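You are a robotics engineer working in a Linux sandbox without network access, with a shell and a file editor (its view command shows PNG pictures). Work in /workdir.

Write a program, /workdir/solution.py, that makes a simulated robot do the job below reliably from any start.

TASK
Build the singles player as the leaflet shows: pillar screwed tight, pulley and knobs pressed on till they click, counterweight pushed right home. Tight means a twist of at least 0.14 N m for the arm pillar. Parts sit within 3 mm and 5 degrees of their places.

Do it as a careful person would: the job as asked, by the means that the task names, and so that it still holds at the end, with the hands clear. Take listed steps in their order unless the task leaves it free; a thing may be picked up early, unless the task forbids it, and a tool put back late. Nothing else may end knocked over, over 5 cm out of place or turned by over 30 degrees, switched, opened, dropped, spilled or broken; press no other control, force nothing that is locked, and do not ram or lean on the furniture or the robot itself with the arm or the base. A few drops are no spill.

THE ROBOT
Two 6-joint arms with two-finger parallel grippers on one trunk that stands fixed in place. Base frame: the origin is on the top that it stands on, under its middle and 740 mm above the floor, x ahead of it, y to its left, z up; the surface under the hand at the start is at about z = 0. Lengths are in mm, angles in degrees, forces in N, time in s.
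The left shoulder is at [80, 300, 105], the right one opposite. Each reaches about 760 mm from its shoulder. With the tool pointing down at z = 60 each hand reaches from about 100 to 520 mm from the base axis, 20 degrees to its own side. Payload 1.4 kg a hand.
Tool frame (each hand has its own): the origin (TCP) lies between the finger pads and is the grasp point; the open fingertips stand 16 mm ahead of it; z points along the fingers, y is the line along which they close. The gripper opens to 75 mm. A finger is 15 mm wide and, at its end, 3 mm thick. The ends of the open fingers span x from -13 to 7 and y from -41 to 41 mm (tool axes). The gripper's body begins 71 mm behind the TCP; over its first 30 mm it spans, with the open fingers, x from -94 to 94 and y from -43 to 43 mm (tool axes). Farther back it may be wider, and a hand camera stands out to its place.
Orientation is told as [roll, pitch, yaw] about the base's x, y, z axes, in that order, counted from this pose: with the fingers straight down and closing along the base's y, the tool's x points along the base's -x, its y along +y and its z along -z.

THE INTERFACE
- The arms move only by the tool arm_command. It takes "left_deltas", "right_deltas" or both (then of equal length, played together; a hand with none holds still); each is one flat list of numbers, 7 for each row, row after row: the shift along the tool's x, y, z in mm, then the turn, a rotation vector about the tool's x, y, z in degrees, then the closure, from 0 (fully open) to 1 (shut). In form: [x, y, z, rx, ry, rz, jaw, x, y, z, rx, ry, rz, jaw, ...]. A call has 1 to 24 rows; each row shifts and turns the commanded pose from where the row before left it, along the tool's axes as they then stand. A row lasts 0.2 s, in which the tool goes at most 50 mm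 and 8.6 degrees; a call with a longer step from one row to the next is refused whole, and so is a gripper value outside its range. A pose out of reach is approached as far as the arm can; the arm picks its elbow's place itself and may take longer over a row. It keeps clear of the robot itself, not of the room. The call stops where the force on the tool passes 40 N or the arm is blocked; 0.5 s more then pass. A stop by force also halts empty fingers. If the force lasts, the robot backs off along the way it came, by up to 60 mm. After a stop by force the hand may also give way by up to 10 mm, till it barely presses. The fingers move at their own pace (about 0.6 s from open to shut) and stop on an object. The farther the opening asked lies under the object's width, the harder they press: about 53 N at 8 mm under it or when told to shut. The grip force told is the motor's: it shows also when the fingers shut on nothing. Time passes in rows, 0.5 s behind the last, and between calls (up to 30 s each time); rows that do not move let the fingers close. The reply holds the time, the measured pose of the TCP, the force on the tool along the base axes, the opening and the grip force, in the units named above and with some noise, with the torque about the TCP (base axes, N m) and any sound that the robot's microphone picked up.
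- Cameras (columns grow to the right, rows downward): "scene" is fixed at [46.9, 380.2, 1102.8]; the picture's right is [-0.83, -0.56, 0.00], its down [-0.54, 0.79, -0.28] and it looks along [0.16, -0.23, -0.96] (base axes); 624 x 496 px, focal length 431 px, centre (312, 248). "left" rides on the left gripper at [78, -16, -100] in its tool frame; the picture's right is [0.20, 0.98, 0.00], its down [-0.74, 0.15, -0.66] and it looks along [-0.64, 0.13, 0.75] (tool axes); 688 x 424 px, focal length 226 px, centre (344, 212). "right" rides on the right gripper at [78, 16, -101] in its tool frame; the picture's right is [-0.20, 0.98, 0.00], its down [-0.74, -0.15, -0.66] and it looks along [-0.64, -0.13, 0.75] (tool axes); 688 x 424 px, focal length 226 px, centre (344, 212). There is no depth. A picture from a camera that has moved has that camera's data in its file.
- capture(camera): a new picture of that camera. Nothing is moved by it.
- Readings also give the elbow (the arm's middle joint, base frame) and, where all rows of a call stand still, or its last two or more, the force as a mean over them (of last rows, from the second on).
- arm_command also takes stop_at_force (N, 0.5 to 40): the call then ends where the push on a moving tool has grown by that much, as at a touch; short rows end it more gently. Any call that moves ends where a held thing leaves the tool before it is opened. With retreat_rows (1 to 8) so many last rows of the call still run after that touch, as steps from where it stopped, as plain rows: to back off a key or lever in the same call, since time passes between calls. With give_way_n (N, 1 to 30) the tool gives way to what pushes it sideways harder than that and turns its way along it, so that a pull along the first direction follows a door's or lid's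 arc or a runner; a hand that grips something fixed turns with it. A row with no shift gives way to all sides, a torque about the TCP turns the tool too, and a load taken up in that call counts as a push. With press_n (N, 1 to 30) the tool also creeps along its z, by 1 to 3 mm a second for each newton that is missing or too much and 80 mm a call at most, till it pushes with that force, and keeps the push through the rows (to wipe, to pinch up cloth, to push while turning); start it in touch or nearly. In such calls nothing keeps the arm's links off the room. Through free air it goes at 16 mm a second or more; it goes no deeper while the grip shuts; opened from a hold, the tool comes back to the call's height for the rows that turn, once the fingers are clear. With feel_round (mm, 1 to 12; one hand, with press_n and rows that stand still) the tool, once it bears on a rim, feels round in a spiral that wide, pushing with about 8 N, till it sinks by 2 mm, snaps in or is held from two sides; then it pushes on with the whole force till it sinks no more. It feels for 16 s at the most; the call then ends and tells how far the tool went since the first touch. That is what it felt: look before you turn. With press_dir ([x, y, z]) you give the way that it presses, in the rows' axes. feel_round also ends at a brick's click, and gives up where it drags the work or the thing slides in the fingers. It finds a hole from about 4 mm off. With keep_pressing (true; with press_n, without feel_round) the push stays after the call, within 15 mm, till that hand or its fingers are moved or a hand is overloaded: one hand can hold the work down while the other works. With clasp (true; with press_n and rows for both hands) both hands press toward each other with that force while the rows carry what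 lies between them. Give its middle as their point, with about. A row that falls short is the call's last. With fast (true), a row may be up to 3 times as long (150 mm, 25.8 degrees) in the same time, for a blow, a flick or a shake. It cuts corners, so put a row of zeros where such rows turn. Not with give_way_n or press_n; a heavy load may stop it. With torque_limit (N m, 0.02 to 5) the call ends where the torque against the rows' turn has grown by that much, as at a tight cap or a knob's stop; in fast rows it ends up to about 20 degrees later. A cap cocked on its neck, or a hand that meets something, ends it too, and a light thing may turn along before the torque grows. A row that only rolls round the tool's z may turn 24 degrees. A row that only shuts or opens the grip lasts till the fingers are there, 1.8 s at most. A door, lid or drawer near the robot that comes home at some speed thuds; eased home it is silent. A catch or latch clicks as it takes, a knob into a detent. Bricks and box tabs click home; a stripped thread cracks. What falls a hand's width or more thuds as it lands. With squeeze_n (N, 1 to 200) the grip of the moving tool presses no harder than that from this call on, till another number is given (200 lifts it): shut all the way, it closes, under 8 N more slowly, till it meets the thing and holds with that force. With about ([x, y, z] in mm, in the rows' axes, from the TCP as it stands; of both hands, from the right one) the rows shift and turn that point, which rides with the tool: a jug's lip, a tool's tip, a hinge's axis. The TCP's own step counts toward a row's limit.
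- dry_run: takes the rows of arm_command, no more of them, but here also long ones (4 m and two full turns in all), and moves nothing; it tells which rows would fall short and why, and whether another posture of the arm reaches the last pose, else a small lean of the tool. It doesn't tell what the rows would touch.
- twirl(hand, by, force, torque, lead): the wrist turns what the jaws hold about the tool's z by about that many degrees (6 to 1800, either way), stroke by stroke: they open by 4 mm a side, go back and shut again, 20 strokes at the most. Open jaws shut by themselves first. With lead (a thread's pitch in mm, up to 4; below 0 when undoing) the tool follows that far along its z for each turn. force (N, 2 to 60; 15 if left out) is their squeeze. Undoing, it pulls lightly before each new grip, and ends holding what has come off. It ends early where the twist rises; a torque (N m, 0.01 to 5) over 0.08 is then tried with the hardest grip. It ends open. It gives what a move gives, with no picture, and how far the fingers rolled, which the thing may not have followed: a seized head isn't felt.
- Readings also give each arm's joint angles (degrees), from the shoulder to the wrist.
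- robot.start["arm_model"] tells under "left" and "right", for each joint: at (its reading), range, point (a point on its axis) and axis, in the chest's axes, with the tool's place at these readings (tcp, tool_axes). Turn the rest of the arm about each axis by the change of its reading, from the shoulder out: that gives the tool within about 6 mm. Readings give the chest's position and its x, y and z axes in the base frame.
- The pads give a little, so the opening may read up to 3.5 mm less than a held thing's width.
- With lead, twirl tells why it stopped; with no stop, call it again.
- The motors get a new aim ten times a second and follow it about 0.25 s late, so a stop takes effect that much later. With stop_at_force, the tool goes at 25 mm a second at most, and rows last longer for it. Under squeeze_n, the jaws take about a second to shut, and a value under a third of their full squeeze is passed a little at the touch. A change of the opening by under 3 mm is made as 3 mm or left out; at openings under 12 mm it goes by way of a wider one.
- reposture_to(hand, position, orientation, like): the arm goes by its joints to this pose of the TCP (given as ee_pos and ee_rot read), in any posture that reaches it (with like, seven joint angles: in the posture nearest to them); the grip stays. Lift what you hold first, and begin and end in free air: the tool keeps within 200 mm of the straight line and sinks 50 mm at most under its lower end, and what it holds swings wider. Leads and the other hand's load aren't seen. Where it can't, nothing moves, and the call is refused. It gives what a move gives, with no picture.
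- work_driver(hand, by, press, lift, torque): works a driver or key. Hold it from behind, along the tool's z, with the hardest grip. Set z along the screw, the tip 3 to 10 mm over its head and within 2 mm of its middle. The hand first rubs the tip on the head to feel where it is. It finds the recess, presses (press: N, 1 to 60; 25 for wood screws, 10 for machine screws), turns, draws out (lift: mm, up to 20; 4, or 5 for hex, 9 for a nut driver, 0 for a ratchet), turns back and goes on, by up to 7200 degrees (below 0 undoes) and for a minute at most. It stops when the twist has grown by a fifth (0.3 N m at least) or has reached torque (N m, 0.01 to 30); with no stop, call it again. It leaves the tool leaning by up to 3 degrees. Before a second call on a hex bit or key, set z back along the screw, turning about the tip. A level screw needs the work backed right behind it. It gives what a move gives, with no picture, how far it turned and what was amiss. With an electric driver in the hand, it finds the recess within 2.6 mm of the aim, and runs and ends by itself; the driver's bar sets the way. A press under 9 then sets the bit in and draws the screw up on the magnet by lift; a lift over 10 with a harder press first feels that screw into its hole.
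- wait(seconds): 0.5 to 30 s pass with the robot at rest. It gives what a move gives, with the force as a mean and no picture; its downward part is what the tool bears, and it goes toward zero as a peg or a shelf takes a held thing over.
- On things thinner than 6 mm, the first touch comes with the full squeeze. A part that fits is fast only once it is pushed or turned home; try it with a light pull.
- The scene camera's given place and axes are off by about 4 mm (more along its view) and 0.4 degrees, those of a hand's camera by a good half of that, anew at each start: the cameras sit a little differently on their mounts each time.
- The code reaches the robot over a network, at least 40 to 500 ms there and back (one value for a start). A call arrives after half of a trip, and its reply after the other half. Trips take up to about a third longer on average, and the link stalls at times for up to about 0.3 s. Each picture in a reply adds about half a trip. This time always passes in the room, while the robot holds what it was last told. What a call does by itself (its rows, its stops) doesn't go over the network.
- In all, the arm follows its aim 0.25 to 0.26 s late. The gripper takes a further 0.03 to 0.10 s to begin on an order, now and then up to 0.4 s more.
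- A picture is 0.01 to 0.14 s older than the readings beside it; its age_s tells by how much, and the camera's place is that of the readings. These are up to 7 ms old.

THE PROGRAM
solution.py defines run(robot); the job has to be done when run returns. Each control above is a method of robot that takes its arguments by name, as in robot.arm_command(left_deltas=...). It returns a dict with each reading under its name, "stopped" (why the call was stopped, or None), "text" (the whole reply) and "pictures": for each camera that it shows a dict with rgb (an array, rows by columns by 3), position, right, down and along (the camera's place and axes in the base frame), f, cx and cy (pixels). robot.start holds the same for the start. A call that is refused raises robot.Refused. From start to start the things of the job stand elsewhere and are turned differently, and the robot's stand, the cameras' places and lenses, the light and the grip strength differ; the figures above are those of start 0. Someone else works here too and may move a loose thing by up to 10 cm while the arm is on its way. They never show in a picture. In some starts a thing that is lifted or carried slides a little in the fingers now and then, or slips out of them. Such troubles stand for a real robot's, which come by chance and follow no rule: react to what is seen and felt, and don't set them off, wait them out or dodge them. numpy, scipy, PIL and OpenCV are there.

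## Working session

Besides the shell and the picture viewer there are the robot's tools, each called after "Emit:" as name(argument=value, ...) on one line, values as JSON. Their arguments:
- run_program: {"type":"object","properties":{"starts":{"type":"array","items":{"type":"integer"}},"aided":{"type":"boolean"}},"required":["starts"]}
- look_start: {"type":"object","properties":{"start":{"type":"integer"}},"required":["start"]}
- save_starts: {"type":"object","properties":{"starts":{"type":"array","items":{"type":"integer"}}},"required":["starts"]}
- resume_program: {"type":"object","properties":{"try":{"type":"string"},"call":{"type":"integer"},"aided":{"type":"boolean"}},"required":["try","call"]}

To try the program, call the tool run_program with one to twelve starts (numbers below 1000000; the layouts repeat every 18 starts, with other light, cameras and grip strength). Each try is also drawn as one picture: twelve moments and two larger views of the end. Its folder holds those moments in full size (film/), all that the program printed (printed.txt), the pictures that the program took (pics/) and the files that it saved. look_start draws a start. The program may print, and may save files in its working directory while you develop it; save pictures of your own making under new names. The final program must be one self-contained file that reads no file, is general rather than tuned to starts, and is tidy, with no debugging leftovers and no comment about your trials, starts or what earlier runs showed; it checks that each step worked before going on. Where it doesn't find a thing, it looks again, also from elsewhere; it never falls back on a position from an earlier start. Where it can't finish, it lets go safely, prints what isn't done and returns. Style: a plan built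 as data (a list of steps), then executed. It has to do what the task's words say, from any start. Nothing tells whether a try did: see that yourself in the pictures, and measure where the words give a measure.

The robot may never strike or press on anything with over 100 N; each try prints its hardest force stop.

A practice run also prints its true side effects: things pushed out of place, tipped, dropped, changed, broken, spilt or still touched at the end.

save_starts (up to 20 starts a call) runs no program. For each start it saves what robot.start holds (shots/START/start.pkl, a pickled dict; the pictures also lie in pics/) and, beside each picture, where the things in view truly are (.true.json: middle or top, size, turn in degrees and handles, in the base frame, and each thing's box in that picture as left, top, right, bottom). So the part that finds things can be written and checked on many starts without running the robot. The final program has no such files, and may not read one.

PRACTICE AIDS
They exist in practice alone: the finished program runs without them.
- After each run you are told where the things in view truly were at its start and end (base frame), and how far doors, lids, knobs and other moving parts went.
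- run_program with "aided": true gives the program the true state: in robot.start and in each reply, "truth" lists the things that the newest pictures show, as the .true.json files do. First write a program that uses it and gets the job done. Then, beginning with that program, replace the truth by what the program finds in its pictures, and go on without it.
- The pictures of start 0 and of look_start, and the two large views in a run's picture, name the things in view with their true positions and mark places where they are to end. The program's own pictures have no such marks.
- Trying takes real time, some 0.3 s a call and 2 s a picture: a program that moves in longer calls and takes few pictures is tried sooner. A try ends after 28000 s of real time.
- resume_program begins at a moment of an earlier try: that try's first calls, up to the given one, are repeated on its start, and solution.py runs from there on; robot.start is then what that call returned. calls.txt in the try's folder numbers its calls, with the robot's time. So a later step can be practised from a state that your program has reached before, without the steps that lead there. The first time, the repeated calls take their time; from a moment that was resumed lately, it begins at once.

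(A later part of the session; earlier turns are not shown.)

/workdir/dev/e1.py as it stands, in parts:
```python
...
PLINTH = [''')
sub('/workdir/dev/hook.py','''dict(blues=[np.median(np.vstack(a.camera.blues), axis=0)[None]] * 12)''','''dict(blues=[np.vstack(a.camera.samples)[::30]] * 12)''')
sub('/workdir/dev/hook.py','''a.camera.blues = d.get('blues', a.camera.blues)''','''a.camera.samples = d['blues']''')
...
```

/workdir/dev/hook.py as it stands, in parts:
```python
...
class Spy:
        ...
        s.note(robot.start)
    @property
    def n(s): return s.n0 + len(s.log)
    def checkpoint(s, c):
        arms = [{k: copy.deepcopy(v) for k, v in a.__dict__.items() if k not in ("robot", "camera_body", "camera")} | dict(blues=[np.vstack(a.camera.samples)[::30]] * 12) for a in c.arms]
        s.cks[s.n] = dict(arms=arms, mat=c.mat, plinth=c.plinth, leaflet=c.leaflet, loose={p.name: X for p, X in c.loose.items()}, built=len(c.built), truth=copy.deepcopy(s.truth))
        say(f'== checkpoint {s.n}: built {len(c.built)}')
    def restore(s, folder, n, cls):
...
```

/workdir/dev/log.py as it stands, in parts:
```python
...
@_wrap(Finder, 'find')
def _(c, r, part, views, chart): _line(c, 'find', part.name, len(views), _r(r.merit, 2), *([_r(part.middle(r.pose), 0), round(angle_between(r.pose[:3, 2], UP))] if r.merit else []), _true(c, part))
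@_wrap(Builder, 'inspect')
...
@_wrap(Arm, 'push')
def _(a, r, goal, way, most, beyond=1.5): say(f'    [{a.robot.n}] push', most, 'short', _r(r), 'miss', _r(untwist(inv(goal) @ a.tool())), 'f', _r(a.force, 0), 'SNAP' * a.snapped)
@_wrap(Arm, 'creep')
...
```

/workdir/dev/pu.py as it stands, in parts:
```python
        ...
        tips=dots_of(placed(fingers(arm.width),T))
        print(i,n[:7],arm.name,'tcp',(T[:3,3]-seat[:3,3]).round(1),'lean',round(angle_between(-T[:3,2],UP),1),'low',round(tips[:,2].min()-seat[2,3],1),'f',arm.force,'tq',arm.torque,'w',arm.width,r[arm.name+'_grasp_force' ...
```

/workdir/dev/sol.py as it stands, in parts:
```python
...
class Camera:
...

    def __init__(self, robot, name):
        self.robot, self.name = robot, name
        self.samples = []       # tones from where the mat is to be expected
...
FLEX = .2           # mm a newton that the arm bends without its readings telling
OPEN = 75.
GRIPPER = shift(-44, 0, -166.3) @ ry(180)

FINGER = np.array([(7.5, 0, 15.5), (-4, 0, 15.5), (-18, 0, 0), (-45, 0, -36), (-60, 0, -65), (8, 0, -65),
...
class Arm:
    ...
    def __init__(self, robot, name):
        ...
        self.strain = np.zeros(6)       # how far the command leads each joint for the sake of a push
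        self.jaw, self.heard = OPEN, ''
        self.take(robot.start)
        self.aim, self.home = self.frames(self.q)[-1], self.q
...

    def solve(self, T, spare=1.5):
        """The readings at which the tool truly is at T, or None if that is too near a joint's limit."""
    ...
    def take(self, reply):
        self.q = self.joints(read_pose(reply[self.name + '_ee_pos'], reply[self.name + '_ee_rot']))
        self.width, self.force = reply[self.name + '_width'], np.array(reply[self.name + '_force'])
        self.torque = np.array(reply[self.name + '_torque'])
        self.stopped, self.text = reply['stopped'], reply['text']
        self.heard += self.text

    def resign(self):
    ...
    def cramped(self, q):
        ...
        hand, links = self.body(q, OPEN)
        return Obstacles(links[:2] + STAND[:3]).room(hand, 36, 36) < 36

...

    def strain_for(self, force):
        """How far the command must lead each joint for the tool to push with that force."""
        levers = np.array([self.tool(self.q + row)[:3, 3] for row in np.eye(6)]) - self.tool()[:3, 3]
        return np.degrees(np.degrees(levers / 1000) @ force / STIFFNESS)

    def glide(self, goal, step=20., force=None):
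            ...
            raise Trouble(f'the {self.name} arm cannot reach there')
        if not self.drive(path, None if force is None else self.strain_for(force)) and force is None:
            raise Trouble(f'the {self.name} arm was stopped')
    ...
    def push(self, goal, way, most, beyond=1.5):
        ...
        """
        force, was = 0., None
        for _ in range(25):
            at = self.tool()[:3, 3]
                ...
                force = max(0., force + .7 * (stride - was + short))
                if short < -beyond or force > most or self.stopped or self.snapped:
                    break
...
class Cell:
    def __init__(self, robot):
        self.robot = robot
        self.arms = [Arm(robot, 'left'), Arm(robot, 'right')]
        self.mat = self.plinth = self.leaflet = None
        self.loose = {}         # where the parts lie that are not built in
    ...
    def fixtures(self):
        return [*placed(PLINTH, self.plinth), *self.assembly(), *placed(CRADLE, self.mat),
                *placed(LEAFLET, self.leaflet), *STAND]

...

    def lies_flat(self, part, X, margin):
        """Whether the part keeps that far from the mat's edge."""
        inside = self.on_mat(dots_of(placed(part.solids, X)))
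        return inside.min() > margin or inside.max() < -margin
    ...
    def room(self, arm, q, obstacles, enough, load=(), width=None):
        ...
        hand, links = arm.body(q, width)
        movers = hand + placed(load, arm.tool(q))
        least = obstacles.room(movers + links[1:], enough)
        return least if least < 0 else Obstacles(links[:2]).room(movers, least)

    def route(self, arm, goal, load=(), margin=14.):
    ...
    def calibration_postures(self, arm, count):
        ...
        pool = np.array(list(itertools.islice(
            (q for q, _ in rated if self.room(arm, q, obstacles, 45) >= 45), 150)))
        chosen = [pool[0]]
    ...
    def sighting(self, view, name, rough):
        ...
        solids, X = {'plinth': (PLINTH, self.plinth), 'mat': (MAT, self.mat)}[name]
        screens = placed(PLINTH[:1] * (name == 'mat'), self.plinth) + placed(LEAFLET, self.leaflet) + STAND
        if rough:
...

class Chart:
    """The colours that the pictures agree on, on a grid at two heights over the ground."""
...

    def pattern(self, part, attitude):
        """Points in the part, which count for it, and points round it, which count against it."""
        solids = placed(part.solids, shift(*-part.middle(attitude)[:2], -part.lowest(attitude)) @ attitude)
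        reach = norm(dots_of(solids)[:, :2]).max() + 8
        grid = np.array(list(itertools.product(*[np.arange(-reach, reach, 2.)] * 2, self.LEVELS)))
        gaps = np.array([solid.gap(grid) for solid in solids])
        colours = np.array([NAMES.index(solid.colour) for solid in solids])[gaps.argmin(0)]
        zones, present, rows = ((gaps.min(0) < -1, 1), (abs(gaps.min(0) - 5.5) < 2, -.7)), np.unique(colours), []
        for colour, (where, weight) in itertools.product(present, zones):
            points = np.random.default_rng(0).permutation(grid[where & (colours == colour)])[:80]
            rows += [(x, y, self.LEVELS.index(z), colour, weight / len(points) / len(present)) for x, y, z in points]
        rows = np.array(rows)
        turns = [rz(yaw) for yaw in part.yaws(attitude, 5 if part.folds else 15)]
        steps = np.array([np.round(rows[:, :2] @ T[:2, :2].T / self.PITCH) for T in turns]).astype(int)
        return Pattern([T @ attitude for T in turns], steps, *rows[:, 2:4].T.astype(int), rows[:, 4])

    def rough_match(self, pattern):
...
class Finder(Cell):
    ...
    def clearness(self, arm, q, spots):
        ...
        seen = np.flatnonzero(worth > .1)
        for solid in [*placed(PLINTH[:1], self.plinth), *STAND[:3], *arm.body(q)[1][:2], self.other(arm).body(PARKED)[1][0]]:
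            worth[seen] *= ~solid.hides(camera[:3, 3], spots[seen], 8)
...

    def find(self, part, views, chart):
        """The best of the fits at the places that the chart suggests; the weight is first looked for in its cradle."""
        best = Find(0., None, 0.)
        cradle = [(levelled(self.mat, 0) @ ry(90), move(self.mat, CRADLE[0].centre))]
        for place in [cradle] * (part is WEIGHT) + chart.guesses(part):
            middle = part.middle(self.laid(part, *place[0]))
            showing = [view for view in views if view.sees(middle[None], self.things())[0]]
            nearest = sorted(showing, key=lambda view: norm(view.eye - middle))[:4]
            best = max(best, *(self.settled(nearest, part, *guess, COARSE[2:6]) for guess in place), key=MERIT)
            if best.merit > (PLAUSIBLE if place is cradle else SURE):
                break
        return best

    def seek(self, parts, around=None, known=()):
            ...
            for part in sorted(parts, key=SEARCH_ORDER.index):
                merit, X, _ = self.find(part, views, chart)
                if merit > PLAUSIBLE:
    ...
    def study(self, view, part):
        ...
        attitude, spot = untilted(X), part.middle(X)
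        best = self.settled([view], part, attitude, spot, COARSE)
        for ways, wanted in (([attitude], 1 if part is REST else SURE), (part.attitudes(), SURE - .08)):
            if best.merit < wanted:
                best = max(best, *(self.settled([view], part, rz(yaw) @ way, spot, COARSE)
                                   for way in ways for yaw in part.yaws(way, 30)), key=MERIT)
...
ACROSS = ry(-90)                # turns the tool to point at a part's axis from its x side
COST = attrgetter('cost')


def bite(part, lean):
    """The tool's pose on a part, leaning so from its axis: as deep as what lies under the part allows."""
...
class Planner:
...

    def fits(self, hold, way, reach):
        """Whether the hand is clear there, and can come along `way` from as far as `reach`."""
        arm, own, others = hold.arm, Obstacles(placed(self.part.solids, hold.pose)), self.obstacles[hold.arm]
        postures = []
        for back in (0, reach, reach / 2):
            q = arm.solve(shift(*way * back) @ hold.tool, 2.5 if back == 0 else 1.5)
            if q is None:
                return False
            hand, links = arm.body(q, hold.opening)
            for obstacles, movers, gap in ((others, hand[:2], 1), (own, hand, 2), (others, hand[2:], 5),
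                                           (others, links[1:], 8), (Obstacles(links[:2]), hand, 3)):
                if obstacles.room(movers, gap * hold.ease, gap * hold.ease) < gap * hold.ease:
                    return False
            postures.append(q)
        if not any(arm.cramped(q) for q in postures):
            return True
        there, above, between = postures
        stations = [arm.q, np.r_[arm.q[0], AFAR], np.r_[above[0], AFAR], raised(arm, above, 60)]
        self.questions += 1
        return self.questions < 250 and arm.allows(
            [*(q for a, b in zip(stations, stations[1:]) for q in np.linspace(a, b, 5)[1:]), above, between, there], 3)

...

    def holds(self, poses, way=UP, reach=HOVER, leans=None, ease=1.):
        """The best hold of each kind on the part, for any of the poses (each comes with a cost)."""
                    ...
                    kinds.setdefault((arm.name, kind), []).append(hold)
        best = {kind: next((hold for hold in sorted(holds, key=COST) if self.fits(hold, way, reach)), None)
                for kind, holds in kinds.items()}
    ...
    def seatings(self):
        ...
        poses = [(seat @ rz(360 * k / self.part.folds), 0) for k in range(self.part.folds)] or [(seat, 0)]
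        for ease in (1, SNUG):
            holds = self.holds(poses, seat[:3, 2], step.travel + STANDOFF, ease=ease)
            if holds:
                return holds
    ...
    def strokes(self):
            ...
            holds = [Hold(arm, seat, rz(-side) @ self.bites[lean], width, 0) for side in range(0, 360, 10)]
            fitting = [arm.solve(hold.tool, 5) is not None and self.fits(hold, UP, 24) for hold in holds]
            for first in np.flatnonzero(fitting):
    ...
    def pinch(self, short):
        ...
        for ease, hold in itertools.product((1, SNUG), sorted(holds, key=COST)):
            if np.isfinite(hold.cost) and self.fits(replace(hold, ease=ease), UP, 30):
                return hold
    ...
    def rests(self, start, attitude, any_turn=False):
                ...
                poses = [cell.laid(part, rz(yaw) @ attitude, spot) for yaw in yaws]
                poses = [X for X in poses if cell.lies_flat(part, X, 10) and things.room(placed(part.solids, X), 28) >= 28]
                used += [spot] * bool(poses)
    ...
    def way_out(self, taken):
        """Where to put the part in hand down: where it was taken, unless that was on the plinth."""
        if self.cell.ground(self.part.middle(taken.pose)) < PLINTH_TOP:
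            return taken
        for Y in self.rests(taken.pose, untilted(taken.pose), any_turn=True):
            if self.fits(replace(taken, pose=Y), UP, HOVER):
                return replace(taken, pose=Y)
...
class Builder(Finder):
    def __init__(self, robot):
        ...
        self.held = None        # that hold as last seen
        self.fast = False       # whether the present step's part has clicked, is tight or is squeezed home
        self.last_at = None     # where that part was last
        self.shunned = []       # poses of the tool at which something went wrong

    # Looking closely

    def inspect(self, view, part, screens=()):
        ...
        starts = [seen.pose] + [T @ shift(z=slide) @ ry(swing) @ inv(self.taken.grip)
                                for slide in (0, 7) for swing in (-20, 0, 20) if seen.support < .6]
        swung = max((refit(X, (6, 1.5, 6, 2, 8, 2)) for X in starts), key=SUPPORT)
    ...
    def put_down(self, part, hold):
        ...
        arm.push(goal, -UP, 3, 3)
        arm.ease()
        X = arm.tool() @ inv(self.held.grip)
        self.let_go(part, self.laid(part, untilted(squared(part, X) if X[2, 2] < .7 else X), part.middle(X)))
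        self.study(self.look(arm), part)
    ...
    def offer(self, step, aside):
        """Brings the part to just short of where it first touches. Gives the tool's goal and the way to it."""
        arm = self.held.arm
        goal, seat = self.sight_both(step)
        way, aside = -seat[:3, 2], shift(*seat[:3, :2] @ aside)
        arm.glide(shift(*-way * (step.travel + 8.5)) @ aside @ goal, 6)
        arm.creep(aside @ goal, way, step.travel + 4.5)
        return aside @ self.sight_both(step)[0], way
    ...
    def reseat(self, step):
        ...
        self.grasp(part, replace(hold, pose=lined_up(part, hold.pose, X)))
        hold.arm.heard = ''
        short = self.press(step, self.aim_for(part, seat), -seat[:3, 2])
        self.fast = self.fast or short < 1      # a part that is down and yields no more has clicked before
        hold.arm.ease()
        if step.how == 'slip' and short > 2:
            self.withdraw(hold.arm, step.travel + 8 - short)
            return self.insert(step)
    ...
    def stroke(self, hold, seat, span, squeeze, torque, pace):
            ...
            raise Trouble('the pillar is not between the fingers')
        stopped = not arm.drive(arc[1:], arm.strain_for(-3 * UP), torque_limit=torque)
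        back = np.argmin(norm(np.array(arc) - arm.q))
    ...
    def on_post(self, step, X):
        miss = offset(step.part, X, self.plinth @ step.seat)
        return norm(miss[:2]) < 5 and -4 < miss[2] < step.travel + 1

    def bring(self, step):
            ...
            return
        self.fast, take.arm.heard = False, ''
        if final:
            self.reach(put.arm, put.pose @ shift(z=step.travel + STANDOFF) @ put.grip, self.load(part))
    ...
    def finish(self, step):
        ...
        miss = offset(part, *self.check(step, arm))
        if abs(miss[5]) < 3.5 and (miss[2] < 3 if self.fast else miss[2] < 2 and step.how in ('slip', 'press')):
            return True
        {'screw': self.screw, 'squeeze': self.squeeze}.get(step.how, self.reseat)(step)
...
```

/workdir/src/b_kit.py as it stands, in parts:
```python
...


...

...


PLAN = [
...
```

```bash
cd /workdir/dev; cp -r ../src /tmp/src_022; python3 - <<'E'
from ed import *
# kit
sub(B,"""[(4, 0)], colour='cream')], (0, 18))""","""[(4, 0)], colour='cream')],
                   (2.5, 18))""")
sub(B,"""[(4, 0)], colour='red')], (0, 18))""","""[(4, 0)], colour='red')], (2.5, 18))""")
sub(B,"""    Step(VOLUME_KNOB, 'click', VOLUME_SHAFT, 10, 3.5),
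    Step(SPEED_KNOB, 'click', SPEED_SHAFT, 10, 3.5),""","""    Step(VOLUME_KNOB, 'click', VOLUME_SHAFT @ shift(z=1), 9, 2.5),
    Step(SPEED_KNOB, 'click', SPEED_SHAFT @ shift(z=1), 9, 2.5),""")
sub(B,"""which takes more than a light push

""","""which takes more than a light push

    @property
    def force(self):
        \"\"\"The most that it may take to push the part to its seat.\"\"\"
        return 30 if self.how in ('press', 'click') else 12

""")
sub(B,"""STAND = [rod(49, 0, 45), rod(38, 45, 115), Solid(np.vstack([circle(24, 100, 8), circle(30, 650, 8) - (190, 0, 0)])),
         *(Box((23, y - 101, 0), (97, y + 101, 12), step=100) for y in (300, -300))]
""","""MAST = [rod(49, 0, 45), rod(38, 45, 115), Solid(np.vstack([circle(24, 100, 8), circle(30, 650, 8) - (190, 0, 0)]))]
FOOT_PLATE = Box((-37, -101, 0), (37, 101, 12), step=100)
""")
# arm
sub(D,"def __init__(self, robot, name):\n        self.robot, self.name, self.side","def __init__(self, robot, name, sounds):\n        self.robot, self.name, self.side")
sub(D,"        self.jaw, self.heard = OPEN, ''\n","        self.jaw, self.sounds = OPEN, sounds\n")
sub(D,"""        self.width, self.force = reply[self.name + '_width'], np.array(reply[self.name + '_force'])
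        self.torque = np.array(reply[self.name + '_torque'])
        self.stopped, self.text = reply['stopped'], reply['text']
        self.heard += self.text
""","""        self.width, self.stopped, self.text = reply[self.name + '_width'], reply['stopped'], reply['text']
        self.sounds += re.findall('snap|click|pop', ''.join(re.findall('heard:.*', self.text)))
""")
sub(D,"STAND[:3]","MAST")
sub(D,"""    def solve(self, T, spare=1.5):""","""    def plate(self):
        return FOOT_PLATE.moved(self.footing(self.errors) @ shift(60, 300 * self.side))

    def solve(self, T, spare=1.5):""")
sub(D,"""    def strain_for(self, force):
        \"\"\"How far the command must lead each joint for the tool to push with that force.\"\"\"
        levers = np.array([self.tool(self.q + row)[:3, 3] for row in np.eye(6)]) - self.tool()[:3, 3]
""","""    def strain_for(self, force, q):
        \"\"\"How far the command must lead each joint for the tool to push with that force.\"\"\"
        levers = np.array([self.tool(q + row)[:3, 3] for row in np.eye(6)]) - self.tool(q)[:3, 3]
""")
sub(D,"self.strain_for(force)) and","self.strain_for(force, self.q)) and")
sub(D,"force, was = 0., None\n","force, was, heard = 0., None, len(self.sounds)\n")
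sub(D,"self.stopped or self.snapped:","self.stopped or self.sounds[heard:]:")
sub(D,"""    @property
    def snapped(self):
        return bool(re.search(r'heard:.*(snap|click)', self.heard))

""","")
sub(D,"OPEN = 75.\n","OPEN = 75.\nLEEWAY = 10.        # how much nearer than their rough shapes tell the robot may let a hand come to its own arm\n")
# cell
sub(E,"""        self.arms = [Arm(robot, 'left'), Arm(robot, 'right')]
""","""        self.sounds = []        # the snaps and pops of the present step
        self.arms = [Arm(robot, name, self.sounds) for name in ('left', 'right')]
""")
sub(E,"""*placed(LEAFLET, self.leaflet), *STAND]""","""*placed(LEAFLET, self.leaflet), *MAST, *(arm.plate() for arm in self.arms)]""")
sub(E,"+ placed(LEAFLET, self.leaflet) + STAND","+ placed(LEAFLET, self.leaflet) + MAST")
sub(E,"""        movers = hand + placed(load, arm.tool(q))
        least = obstacles.room(movers + links[1:], enough)
        return least if least < 0 else Obstacles(links[:2]).room(movers, least)
""","""        load, own = placed(load, arm.tool(q)), Obstacles(links[:2])
        least = obstacles.room(hand + load + links[1:], enough)
        return least if least < 0 else min(own.room(load, least), own.room(hand, least - LEEWAY, -LEEWAY) + LEEWAY)
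""")
sub(E,"if self.room(arm, q, obstacles, 45) >= 45), 150)))","if self.room(arm, q, obstacles, 45) >= 45 and not arm.cramped(q)), 150)))")
sub(F,"*STAND[:3]","*MAST")
# planner
sub(G,"COST = attrgetter('cost')\n","""COST = attrgetter('cost')
Approach = namedtuple('Approach', 'way reach force')    # from where and how far the hand comes, and how hard it pushes
FROM_ABOVE = Approach(UP, HOVER, 0)
""")
sub(G,"""    def fits(self, hold, way, reach):
        \"\"\"Whether the hand is clear there, and can come along `way` from as far as `reach`.\"\"\"
        arm, own, others = hold.arm, Obstacles(placed(self.part.solids, hold.pose)), self.obstacles[hold.arm]
        postures = []
        for back in (0, reach, reach / 2):
            q = arm.solve(shift(*way * back) @ hold.tool, 2.5 if back == 0 else 1.5)
            if q is None:
                return False
            hand, links = arm.body(q, hold.opening)
            for obstacles, movers, gap in ((others, hand[:2], 1), (own, hand, 2), (others, hand[2:], 5),
                                           (others, links[1:], 8), (Obstacles(links[:2]), hand, 3)):
""","""    def fits(self, hold, approach):
        \"\"\"Whether the hand is clear there and on its approach.\"\"\"
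        arm, own, others = hold.arm, Obstacles(placed(self.part.solids, hold.pose)), self.obstacles[hold.arm]
        postures = []
        for back in (0, approach.reach, approach.reach / 2):
            q = arm.solve(shift(*approach.way * back) @ hold.tool, 2.5 if back == 0 else 1.5)
            if q is None:
                return False
            hand, links = arm.body(q, hold.opening)
            for obstacles, movers, gap in ((others, hand[:2], 1), (own, hand, 2), (others, hand[2:], 5),
                                           (others, links[1:], 8), (Obstacles(links[:2]), hand, 2 - LEEWAY)):
""")
sub(G,"""                if obstacles.room(movers, gap * hold.ease, gap * hold.ease) < gap * hold.ease:
                    return False
            postures.append(q)
        if not any(arm.cramped(q) for q in postures):
            return True
        there, above, between = postures
""","""                gap = min(gap, gap * hold.ease)
                if obstacles.room(movers, gap, gap) < gap:
                    return False
            postures.append(q)
        there, above, between = postures
        last = [above, between, there, there + arm.strain_for(-approach.way * approach.force, there)]
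        if not any(arm.cramped(q) for q in last):
            return True
""")
sub(G,"[1:]), above, between, there], 3)","[1:]), *last], len(last))")
sub(G,"def holds(self, poses, way=UP, reach=HOVER, leans=None, ease=1.):","def holds(self, poses, approach=FROM_ABOVE, leans=None, ease=1.):")
sub(G,"if self.fits(hold, way, reach)), None)","if self.fits(hold, approach)), None)")
sub(G,"""        for ease in (1, SNUG):
            holds = self.holds(poses, seat[:3, 2], step.travel + STANDOFF, ease=ease)
""","""        for force, ease in itertools.product((step.force + 5, 0), (1, SNUG)):
            holds = self.holds(poses, Approach(seat[:3, 2], step.travel + STANDOFF, force), ease=ease)
""")
sub(G,"self.fits(hold, UP, 24)","self.fits(hold, Approach(UP, 24, 3))")
sub(G,"self.fits(replace(hold, ease=ease), UP, 30)","self.fits(replace(hold, ease=ease), Approach(UP, 30, 0))")
sub(G,"self.fits(replace(taken, pose=Y), UP, HOVER)","self.fits(replace(taken, pose=Y), FROM_ABOVE)")
# job
sub(H,"for swing in (-20, 0, 20) if seen.support < .6]","for swing in (-20, 0, 20) if seen.support < .4]")
sub(H,"""        self.fast = False       # whether the present step's part has clicked, is tight or is squeezed home
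""","""        self.fast = False       # whether the present step's part is known to be tight, or to go no further
""")
sub(H,"""    # Looking closely
""","""    @property
    def clicked(self):
        return self.sounds[-1:] in (['snap'], ['click'])

    # Looking closely
""")
sub(H,"""        arm = self.held.arm
        short = arm.push(goal, way, 12 if step.how == 'slip' else 30, 9 if step.how == 'click' else 2)
        self.fast = arm.snapped
        return short
""","""        return 0. if self.clicked else self.held.arm.push(goal, way, step.force, 9 if step.how == 'click' else 2)
""")
sub(H,"""            arm.ease()
            if entered:
""","""            arm.ease()
            if entered and norm(np.cross((arm.tool() - goal)[:3, 3], way)) < 9:
""")
sub(H,"""        hold.arm.heard = ''
        short = self.press(step, self.aim_for(part, seat), -seat[:3, 2])
        self.fast = self.fast or short < 1      # a part that is down and yields no more has clicked before
        hold.arm.ease()
        if step.how == 'slip' and short > 2:
""","""        short = self.press(step, self.aim_for(part, seat), -seat[:3, 2])
        self.fast = short < 1
        hold.arm.ease()
        if step.how == 'slip' and short > 2 or step.how == 'click' and not self.clicked:
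""")
sub(H,"self.withdraw(hold.arm, step.travel + 8 - short)","self.withdraw(hold.arm, step.travel + 8 - max(short, 0))")
sub(H,"arm.strain_for(-3 * UP)","arm.strain_for(-3 * UP, arm.q)")
sub(H,"        self.fast, take.arm.heard = False, ''\n","        self.fast = False\n")
sub(H,"""        if abs(miss[5]) < 3.5 and (miss[2] < 3 if self.fast else miss[2] < 2 and step.how in ('slip', 'press')):
""","""        fast = self.clicked if step.how == 'click' else self.fast
        if abs(miss[5]) < 3.5 and (miss[2] < 3 if fast else miss[2] < 2 and step.how in ('slip', 'press')):
""")
sub(H,"""[], None, False, [], None
""","""[], None, False, [], None
        self.sounds.clear()
""")
sub(H,"return norm(miss[:2]) < 5 and -4 < miss[2] < step.travel + 1","return norm(miss[:2]) < 5 and -4 < miss[2] < step.travel + 1 and norm(miss[3:5]) < 8")
# dev
sub(L,"'f', _r(a.force, 0), 'SNAP' * a.snapped)","'f', a.robot.last[a.name + '_force'], *a.sounds)")
sub('/workdir/dev/hook.py','not in ("robot", "camera_body", "camera")','not in ("robot", "camera_body", "camera", "sounds")')
E
sed -i 's/arm.force/r[arm.name+"_force"]/; s/arm.torque/r[arm.name+"_torque"]/; s/re.findall(.heard: .w+./re.findall(r"heard: \\w+"/' pu.py; cd ..; ./build.sh dev/hook.py dev/log.py; grep -n "STAND\b\|snapped\|\.heard\|\.force\b" src/*.py
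```

```text
2060 dev/sol.py
src/g_plan.py:79:        last = [above, between, there, there + arm.strain_for(-approach.way * approach.force, there)]
src/g_plan.py:121:        for force, ease in itertools.product((step.force + 5, 0), (1, SNUG)):
src/h_job.py:205:        return 0. if self.clicked else self.held.arm.push(goal, way, step.force, 9 if step.how == 'click' else 2)
```

```bash
cd /workdir/dev; python3 - <<'E'
from ed import *
sub(G,"""        if not any(arm.cramped(q) for q in last):
""","""        if (last[-1] < LOW).any() or (last[-1] > HIGH).any():
            return False
        if not any(arm.cramped(q) for q in last):
""")
sub(F,"""    def find(self, part, views, chart):
        \"\"\"The best of the fits at the places that the chart suggests; the weight is first looked for in its cradle.\"\"\"
        best = Find(0., None, 0.)
        cradle = [(levelled(self.mat, 0) @ ry(90), move(self.mat, CRADLE[0].centre))]
        for place in [cradle] * (part is WEIGHT) + chart.guesses(part):
            middle = part.middle(self.laid(part, *place[0]))
            showing = [view for view in views if view.sees(middle[None], self.things())[0]]
            nearest = sorted(showing, key=lambda view: norm(view.eye - middle))[:4]
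            best = max(best, *(self.settled(nearest, part, *guess, COARSE[2:6]) for guess in place), key=MERIT)
            if best.merit > (PLAUSIBLE if place is cradle else SURE):
                break
        return best
""","""    def perched(self, views, part, X, spread):
        \"\"\"The part's best fit near X if it rests on other things, at whatever height and slant.\"\"\"
        things = self.things(part)
        seen = fit(views, part.solids, X, spread, screens=things, swell=.005)
        gap = Obstacles([TABLE, *placed(MAT, self.mat), *things]).room(placed(part.solids, seen.pose), 9, -9)
        return Find((self.rated(views, part, seen, things) - .04) * (abs(gap) < 7), seen.pose, seen.support)

    @staticmethod
    def by_colour(views, part, X):
        \"\"\"The pose near X, free in all directions, that matches the part's colours best.\"\"\"
        points, colours, weights = samples(placed(part.solids, X), np.arange(0, 200, 3.))
        middle = part.middle(X)

        def pose(v):
            return shift(*middle) @ twist(v) @ shift(*-middle)

        def score(v):
            pixels = [np.clip(view.pixels(move(pose(v), points)), 0, view.size - 1).round().astype(int) for view in views]
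            return sum(LIKENESS[view.names[at[:, 1], at[:, 0]], colours] @ weights for view, at in zip(views, pixels))

        return pose(best_of(score, (0, 0, 15, 0, 0, 0), (25, 25, 15, 12, 12, 30), 14, 300)) @ X

    def nearest_views(self, views, point):
        showing = [view for view in views if view.sees(point[None], self.things())[0]]
        return sorted(showing, key=lambda view: norm(view.eye - point))[:4]

    def find(self, part, views, chart, hint=None):
        \"\"\"The best of the fits at the places that the chart suggests; the weight is first looked for in its cradle.\"\"\"
        best, places = Find(0., None, 0.), chart.guesses(part)
        cradle = [(levelled(self.mat, 0) @ ry(90), move(self.mat, CRADLE[0].centre))]
        for place in [cradle] * (part is WEIGHT) + places:
            nearest = self.nearest_views(views, part.middle(self.laid(part, *place[0])))
            best = max(best, *(self.settled(nearest, part, *guess, COARSE[2:6]) for guess in place), key=MERIT)
            if best.merit > (PLAUSIBLE if place is cradle else SURE):
                return best
        starts = [place[0] for place in places[:4]] + [(way, hint) for way in part.attitudes()[:2] if hint is not None]
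        for X in (self.laid(part, *start) for start in starts if best.merit < PLAUSIBLE + .1):
            nearest = self.nearest_views(views, part.middle(X) + 40 * UP)
            best = max(best, self.perched(nearest, part, self.by_colour(nearest, part, X), (6, 6, 6, 6, 6, 8)), key=MERIT)
        return best
""")
sub(F,"merit, X, _ = self.find(part, views, chart)","merit, X, _ = self.find(part, views, chart, around)")
sub(F,"""    def pattern(self, part, attitude):
        \"\"\"Points in the part, which count for it, and points round it, which count against it.\"\"\"
        solids = placed(part.solids, shift(*-part.middle(attitude)[:2], -part.lowest(attitude)) @ attitude)
        reach = norm(dots_of(solids)[:, :2]).max() + 8
        grid = np.array(list(itertools.product(*[np.arange(-reach, reach, 2.)] * 2, self.LEVELS)))
        gaps = np.array([solid.gap(grid) for solid in solids])
        colours = np.array([NAMES.index(solid.colour) for solid in solids])[gaps.argmin(0)]
        zones, present, rows = ((gaps.min(0) < -1, 1), (abs(gaps.min(0) - 5.5) < 2, -.7)), np.unique(colours), []
        for colour, (where, weight) in itertools.product(present, zones):
            points = np.random.default_rng(0).permutation(grid[where & (colours == colour)])[:80]
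            rows += [(x, y, self.LEVELS.index(z), colour, weight / len(points) / len(present)) for x, y, z in points]
        rows = np.array(rows)
        turns = [rz(yaw) for yaw in part.yaws(attitude, 5 if part.folds else 15)]
        steps = np.array([np.round(rows[:, :2] @ T[:2, :2].T / self.PITCH) for T in turns]).astype(int)
        return Pattern([T @ attitude for T in turns], steps, *rows[:, 2:4].T.astype(int), rows[:, 4])
""","""    def pattern(self, part, attitude):
        \"\"\"The part's samples as steps on the grid, for each of its turns.\"\"\"
        X = shift(*-part.middle(attitude)[:2], -part.lowest(attitude)) @ attitude
        points, colours, weights = samples(placed(part.solids, X), self.LEVELS)
        turns = [rz(yaw) for yaw in part.yaws(attitude, 5 if part.folds else 15)]
        steps = np.array([np.round(move(T, points)[:, :2] / self.PITCH) for T in turns]).astype(int)
        return Pattern([T @ attitude for T in turns], steps, np.searchsorted(self.LEVELS, points[:, 2]), colours, weights)
""")
sub(F,"""class Chart:""","""def samples(solids, heights):
    \"\"\"Points at these heights in the solids, which count for their colours, and round them, which count against.\"\"\"
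    dots = dots_of(solids)
    spans = (np.arange(low - 8, high + 8, 2.) for low, high in zip(dots.min(0)[:2], dots.max(0)))
    grid = np.array(list(itertools.product(*spans, heights)))
    gaps = np.array([solid.gap(grid) for solid in solids])
    colours = np.array([NAMES.index(solid.colour) for solid in solids])[gaps.argmin(0)]
    zones, present, rows = ((gaps.min(0) < -1, 1), (abs(gaps.min(0) - 5.5) < 2, -.7)), np.unique(colours), []
    for colour, (where, weight) in itertools.product(present, zones):
        points = np.random.default_rng(0).permutation(grid[where & (colours == colour)])[:80]
        rows += [(*point, colour, weight / len(points) / len(present)) for point in points]
    rows = np.array(rows)
    return rows[:, :3], rows[:, 3].astype(int), rows[:, 4]


class Chart:""")
sub(F,"""        points, colours, weights = samples(placed(part.solids, X), np.arange(0, 200, 3.))
        middle = part.middle(X)
""","""        solids, middle = placed(part.solids, X), part.middle(X)
        points, colours, weights = samples(solids, np.arange(part.lowest(X) + 2, dots_of(solids)[:, 2].max(), 3))
""")
sub(F,"""        best = self.settled([view], part, attitude, spot, COARSE)
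""","""        best = self.settled([view], part, attitude, spot, COARSE)
        if not self.lies_low(part, X):
            best = max(best, self.perched([view], part, X, (5, 5, 2.5, 3, 3, 5)), key=MERIT)
""")
sub(E,"""    def lies_flat(self, part, X, margin):
        \"\"\"Whether the part keeps that far from the mat's edge.\"\"\"
""","""    def lies_low(self, part, X):
        \"\"\"Whether the part lies level on the table or the mat, not on the plinth or on other things.\"\"\"
        return abs(X[2, :3]).max() > .999 and part.lowest(X) < CRADLE_BED + 2

    def off_edge(self, part, X, margin):
        \"\"\"Whether the part keeps that far from the mat's edge.\"\"\"
""")
sub(G,"cell.lies_flat(part, X, 10)","cell.off_edge(part, X, 10)")
sub(G,"""where it was taken, unless that was on the plinth.\"\"\"
        if self.cell.ground(self.part.middle(taken.pose)) < PLINTH_TOP:
""","""where it was taken, if it lay well there.\"\"\"
        if self.cell.lies_low(self.part, taken.pose):
""")
sub(L,"def _(c, r, part, views, chart): _line","def _(c, r, part, views, chart, hint=None): _line")
E
cd ..; ./build.sh dev/hook.py dev/log.py; cat dev/dw.py; grep -h "find spoked" runs/020_start44/log.txt runs/022_start49/log.txt | cut -c1-140;  grep -h "find arm rest" runs/022_start46/log.txt | head -3
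```

```text
2103 dev/sol.py
from pv import *
from dt3 import judge
import time
run,name,a,b=sys.argv[1],sys.argv[2],int(sys.argv[3]),int(sys.argv[4])
part=next(p for p in PARTS if name in p.name)
c0,get,out,d=views_of(run)
from why import cell
c,_=cell(run,max(n for n in d['cks'] if n<=a));c.loose.pop(part,None)
views=[get(n) for n in out if a<=n<=b];t=views[-1].truth[part.name];print(len(views),t)
spots=c.open_spots();chart=Chart(c,views,spots);chart.blank([s for p,X in c.loose.items() for s in placed(p.solids,X)])
t0=time.time();r=c.find(part,views,chart);print(r.merit,r.support,part.middle(r.pose),judge(part,r.pose,t,c),time.time()-t0)
c.loose[part]=r.pose;st=PLAN[PARTS.index(part)]
try: a,b,fin=Planner(c,st).next_carry(r.pose);print(a.arm.name,a.cost,a.ease,b.cost,fin)
except Trouble as e: print(e)
views=[v for v in views if v.sees(np.array([t["centre"]]))[0]];near=sorted(views,key=lambda v:norm(v.eye-t['centre']))[:4]
sheet([tile(v,placed(part.solids,r.pose),np.array(t['centre']),half=100,sc=2) for v in near])
[83 t227] find spoked platter 32 0.8 [439. 105.  13.] 0  TRUE [437.0, 101.0, 13.0] yaw -170.0 tilt 0
[315 t540] find spoked platter 4 0.38 [434. -89.  24.] 8  TRUE [431.0, -90.0, 45.0] yaw -169.0 tilt 22
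[351 t648] find spoked platter 14 0.28 [ 410. -117.   51.] 0  TRUE [431.0, -90.0, 45.0] yaw -169.0 tilt 22
[390 t768] find spoked platter 14 0.43 [ 440. -100.   13.] 0  TRUE [431.0, -90.0, 45.0] yaw -169.0 tilt 22
[426 t868] find spoked platter 14 0.42 [432. -92.  13.] 0  TRUE [431.0, -90.0, 45.0] yaw -169.0 tilt 22
[467 t1012] find spoked platter 14 0.38 [443. -95.  19.] 9  TRUE [431.0, -90.0, 45.0] yaw -169.0 tilt 22
[484 t1083] find spoked platter 4 0.44 [437. -87.  26.] 9  TRUE [431.0, -90.0, 45.0] yaw -169.0 tilt 22
[525 t1208] find spoked platter 14 0.32 [434. -90.  13.] 0  TRUE [431.0, -90.0, 45.0] yaw -169.0 tilt 22
[564 t1349] find spoked platter 14 0.24 [442. -95.  13.] 0  TRUE [431.0, -90.0, 45.0] yaw -169.0 tilt 22
[597 t1451] find spoked platter 14 0.34 [446. -82.  13.] 0  TRUE [431.0, -90.0, 45.0] yaw -169.0 tilt 22
[634 t1571] find spoked platter 14 0.43 [435. -92.  23.] 7  TRUE [431.0, -90.0, 45.0] yaw -169.0 tilt 22
[647 t1618] find spoked platter 4 0.39 [437. -84.  23.] 12  TRUE [431.0, -90.0, 45.0] yaw -169.0 tilt 22
[684 t1719] find spoked platter 14 0.32 [435. -86.  13.] 0  TRUE [431.0, -90.0, 45.0] yaw -169.0 tilt 22
[724 t1844] find spoked platter 14 0.37 [449. -95.  13.] 0  TRUE [431.0, -90.0, 45.0] yaw -169.0 tilt 22
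[761 t1956] find spoked platter 14 0.36 [448. -99.  13.] 0  TRUE [431.0, -90.0, 45.0] yaw -169.0 tilt 22
[799 t2092] find spoked platter 14 0.39 [441. -90.  26.] 9  TRUE [431.0, -90.0, 45.0] yaw -169.0 tilt 22
[808 t2126] find spoked platter 4 0.42 [433. -83.  29.] 16  TRUE [431.0, -90.0, 45.0] yaw -169.0 tilt 22
[846 t2235] find spoked platter 14 0.35 [441. -97.  13.] 0  TRUE [431.0, -90.0, 45.0] yaw -169.0 tilt 22
[883 t2351] find spoked platter 14 0.48 [ 441. -126.   13.] 0  TRUE [431.0, -90.0, 45.0] yaw -169.0 tilt 22
[919 t2458] find spoked platter 14 0.39 [441. -97.  13.] 0  TRUE [431.0, -90.0, 45.0] yaw -169.0 tilt 22
[958 t2597] find spoked platter 14 0.38 [477. -69.  13.] 0  TRUE [431.0, -90.0, 45.0] yaw -169.0 tilt 22
[85 t225] find spoked platter 32 0.76 [370. 567.  13.] 0  TRUE [368.0, 565.0, 13.0] yaw 89.0 tilt 0
[268 t508] find spoked platter 4 0.29 [339. 236.  51.] 0  TRUE rel[5.  7.8 7. ] yaw -16.0 tilt 18
[304 t606] find spoked platter 14 0.19 [475. 272.  51.] 0  TRUE rel[5.  7.8 7. ] yaw -16.0 tilt 18
[345 t736] find spoked platter 14 0.28 [432. 282.  51.] 0  TRUE rel[5.  7.8 7. ] yaw -16.0 tilt 18
[357 t792] find spoked platter 4 0.28 [340. 234.  51.] 0  TRUE rel[5.  7.8 7. ] yaw -16.0 tilt 18
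[396 t907] find spoked platter 14 0.29 [307. 237.  51.] 0  TRUE rel[5.  7.8 7. ] yaw -16.0 tilt 18
[436 t1033] find spoked platter 14 0.22 [477. 224.  51.] 0  TRUE rel[5.  7.8 7. ] yaw -16.0 tilt 18
[81 t202] find arm rest 32 0.83 [ 450. -188.   28.] 0  TRUE [450.0, -185.0, 32.0] yaw -90.0 tilt 0
[582 t946] find arm rest 4 0.7 [  3. 386.   8.] 90  TRUE rel[-12.4 -20.3 -10. ] yaw 12.0 tilt 67
[843 t1023] find arm rest 4 0.62 [209. 229.  52.] 90  TRUE rel[-12.4 -20.3 -10. ] yaw 12.0 tilt 67
```

```bash
cd /workdir/dev; export OMP_NUM_THREADS=1 OPENBLAS_NUM_THREADS=1; cat > dx.py <<'E'
"""replays the searches for a part in a logged run: dx.py run name [max]"""
from pv import *
from why import cell
import time
run,name=sys.argv[1:3];most=int(sys.argv[3]) if len(sys.argv)>3 else 4
part=next(p for p in PARTS if name in p.name);c0,get,out,d=views_of(run);prev=0;ims=[];k=0
for l in open(f'/workdir/runs/{run}/log.txt'):
    m=re.match(r'\[(\d+) t',l)
    if not m: continue
    n=int(m[1])
    if f'find {part.name}' in l and n>min(d['cks']) and k<most:
        c,_=cell(run,max(x for x in d['cks'] if x<=n));c.loose.pop(part,None);k+=1
        views=[get(i) for i in out if prev<i<=n]
        if not views: continue
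        t=views[-1].truth[part.name];hint=np.array(t['centre'])+(15,-20,30) if len(views)<8 else None
        spots=c.open_spots();spots=spots[norm(spots-hint*(1,1,0))<160] if hint is not None else spots
        chart=Chart(c,views,spots);chart.blank([s for p,X in c.loose.items() for s in placed(p.solids,X)])
        t0=time.time();r=c.find(part,views,chart,hint);D=dots_of(part.solids)
        if r.pose is None: print(n,'none');continue
        print(n,len(views),'merit',round(r.merit,2),round(r.support,2),'err',(move(r.pose,(D.min(0)+D.max(0))/2)-t['centre']).round(0),'tilt',round(angle_between(r.pose[:3,2],UP)),t['tilt'],'t',round(time.time()-t0),end=' ')
        if r.merit>PLAUSIBLE:
            c.loose[part]=r.pose;st=PLAN[PARTS.index(part)]
            try: a,b,fin=Planner(c,st).next_carry(r.pose);print(a.arm.name,round(a.cost,1),a.ease,round(b.cost,1),fin,end='')
            except Trouble as e: print(e,end='')
        print()
        v=c.nearest_views(views,np.array(t['centre'])+(0,0,10))[:1];ims+=[tile(x,placed(part.solids,r.pose),np.array(t['centre']),half=100,sc=2) for x in v]
    if n>prev and ('find' in l or 'TROUBLE' in l): prev=n
sheet(ims)
E
python3 dx.py 020_start44 platter 4;  python3 dx.py 022_start46 rest 3; python3 dx.py 022_start49 platter 4
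```

```text
582 4 merit 0.72 0.75 err [-209.  166.  -52.] tilt 90 67 t 2 there is no way to bring the arm rest to its seat
843 4 merit 0.62 0.65 err [ 4.  5. -8.] tilt 90 67 t 7 no hand can get at the arm rest
885 3 merit 0.68 0.66 err [-205.  -44.  -54.] tilt 90 67 t 3 left 1.3 1.0 0.9 TrueTraceback (most recent call last):
  File "/workdir/dev/dx.py", line 28, in <module>
    sheet(ims)
    ~~~~~^^^^^
  File "/workdir/dev/pv.py", line 26, in sheet
    h=max(i.shape[0] for i in ims);w=max(i.shape[1] for i in ims)
ValueError: max() iterable argument is empty
Traceback (most recent call last):
  File "/workdir/dev/dx.py", line 28, in <module>
    sheet(ims)
    ~~~~~^^^^^
  File "/workdir/dev/pv.py", line 26, in sheet
    h=max(i.shape[0] for i in ims);w=max(i.shape[1] for i in ims)
ValueError: max() iterable argument is empty
```

```bash
cd /workdir/dev; export OMP_NUM_THREADS=1 OPENBLAS_NUM_THREADS=1; python3 dx.py 020_start44 spoked 4; python3 dx.py 022_start49 spoked 4; cp v.png v2.png; cat > kv.py <<'E'
from pv import *
c,get,out,d=views_of('022_start46');ims=[]
for arm in c.arms:
    print(arm.errors[9:]);m=arm.plate().centre
    V=[get(n) for n in out if n<82 or 568<n<583];V=[v for v in V if (abs(v.pixels(m[None])-v.centre)<(300,190)).all()];V=sorted(V,key=lambda v:norm(v.eye-m))[:3]
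    for v in V:
        v.screens=[];ims.append(tile(v,[Box((-37,-101,0),(37,101,12)).moved(arm.plate().at),arm.body(v.q)[1][0]],m,half=130,sc=2))
sheet(ims,3)
E
python3 kv.py
```

```text
315 4 merit 0.79 0.74 err [-1.  5.  1.] tilt 23 22 t 1 right 0.6 1.0 0.3 True
351 14 merit 0.62 0.55 err [3. 3. 1.] tilt 23 22 t 23 right 0.6 1.0 0.3 True
390 14 merit 0.83 0.85 err [ 3. -1.  0.] tilt 22 22 t 2 right 0.6 1.0 0.3 True
426 14 merit 0.74 0.67 err [0. 4. 1.] tilt 23 22 t 15 right 0.6 1.0 0.3 True
268 4 merit 0.69 0.63 err [ 2.  0. -1.] tilt 18 18 t 6 left 0.5 1.0 0.0 True
304 14 merit 0.63 0.58 err [ 2. -0.  1.] tilt 18 18 t 16 left 0.5 1.0 0.0 True
345 14 merit 0.65 0.61 err [ 2. -0.  1.] tilt 18 18 t 13 left 0.5 1.0 0.0 True
357 4 merit 0.65 0.58 err [ 1.  1. -1.] tilt 18 18 t 8 left 0.5 1.0 0.0 True
[-3.83 -1.77 -0.69 -0.03 -0.26]
[ 7.84  0.19 -1.9  -0.21 -0.57]
```

View /workdir/dev/v.png

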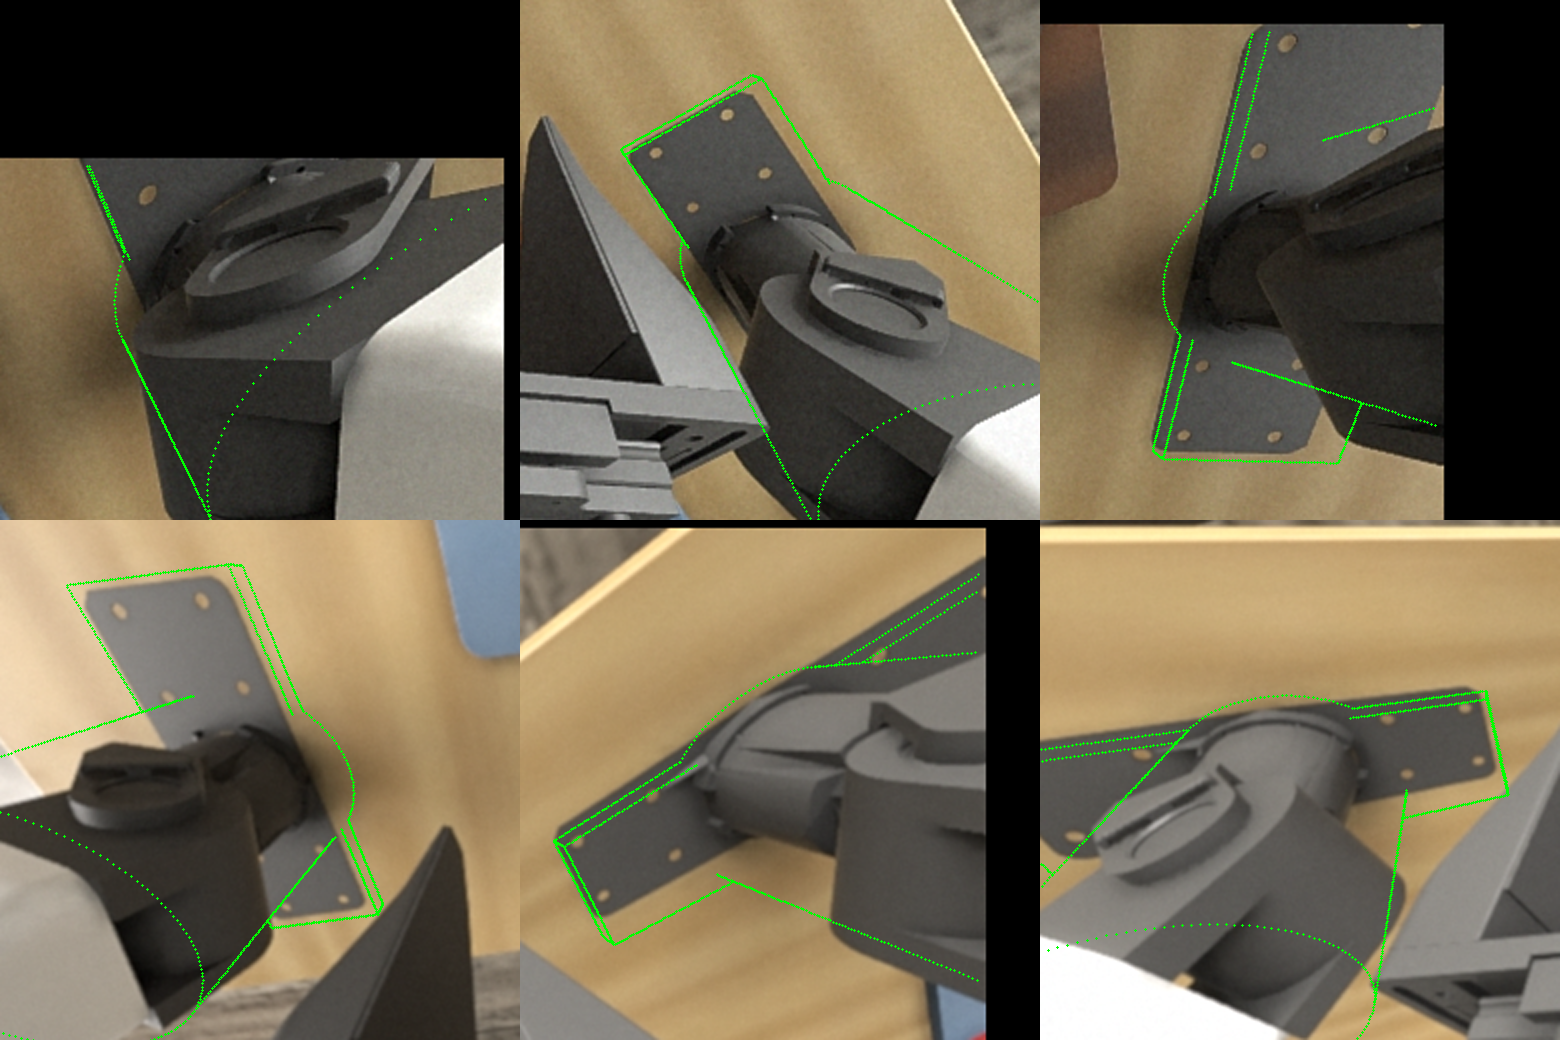

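```bash
cd /workdir/dev; export OMP_NUM_THREADS=1 OPENBLAS_NUM_THREADS=1; python3 - <<'E'
from ed import *
sub(B,"FOOT_PLATE = Box((-37, -101, 0), (37, 101, 12), step=100)\n","FOOT_PLATES = [Box((6, y - 114, 0), (103, y + 114, 12), step=100) for y in (300, -300)]\n")
sub(D,"""    def plate(self):
        return FOOT_PLATE.moved(self.footing(self.errors) @ shift(60, 300 * self.side))

""","")
sub(E,"*MAST, *(arm.plate() for arm in self.arms)]","*MAST, *FOOT_PLATES]")
E
cd ..; ./build.sh dev/hook.py dev/log.py; cd dev; python3 dx.py 022_start46 rest 4; cat dt3.py | head -60; cd ..; cat > dev/w3.py <<'E'
from why import cell
from why2 import *
c,d=cell('022_start57',81);X=c.loose[BEARING]
P=Planner(c,PLAN[0]);print({k:(round(h.cost,1),h.arm.solve(h.tool).round()) for k,h in P.takings(X).items()})
a,b,f=P.next_carry(X);print(a.arm.name,a.cost,a.ease,f,b.pose[:3,3],P.questions)
E
python3 dev/w3.py
```

```text
2100 dev/sol.py
582 4 merit 0.57 0.51 err [-1. -1. -8.] tilt 90 67 t 5 there is no way to bring the arm rest to its seat
843 4 merit 0.62 0.65 err [ 4.  5. -8.] tilt 90 67 t 8 no hand can get at the arm rest
885 3 merit 0.61 0.58 err [ 0.  1. -8.] tilt 90 67 t 4 there is no way to bring the arm rest to its seat
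949 4 merit 0.68 0.66 err [ 4.  3. -8.] tilt 90 67 t 4 no hand can get at the arm rest
from pl import *
def judge(part,X,t,c):
    P=dots_of(part.solids);m=move(X,(P.min(0)+P.max(0))/2);tilt=angle_between(X[:3,2],UP)
    if part.two_faced: tilt=min(tilt,180-tilt)
    e=norm(m-t['centre']);dy=0
    if part.folds: dy=(heading(X[:,0])-t['yaw']+180/part.folds)%(360/part.folds)-180/part.folds
    return e,tilt-t['tilt'],dy
if __name__=='__main__':
  for run in sys.argv[1:]:
    c,T=prep(run);t=time.time();R={};c.loose={};c.survey=lambda *a:[];o=[]
    p=T['walnut plinth'];G=shift(*p['centre'][:2],PLINTH_TOP)@rz(p['yaw'])@inv(c.plinth)
    f0=c.find
    def find(p,*a): r=f0(p,*a);R.setdefault(p,r);return r
    c.find=find
    try: c.seek(PARTS,known=c.views)
    except Exception as e: o.append(repr(e))
    for p in SEARCH_ORDER:
        if p not in c.loose or p.name not in T: o.append(p.name.split()[-1]+' NONE');continue
        e,dt,dy=judge(p,G@R[p].pose,T[p.name],c)
        bad=e>8 or abs(dt)>8 or abs(dy)>4
        o.append(f"{p.name.split()[-1][:4]} {R[p][0]*100:.0f}"+(f' !e{e:.0f} t{dt:.0f} y{dy:.0f}!' if bad else ''))
    print(run[-2:],*o,round(time.time()-t),flush=True)
{('left', (np.float64(45.0), 0)): (np.float64(1.4), array([-47.,   9., 134.,  67.,  82., -17.])), ('left', (np.float64(52.5), 0)): (np.float64(1.1), array([-24.,   9., 133.,  68.,  93., -17.]))}
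left 1.3530482873354668 1.0 False [220.   570.     1.87] 2
```

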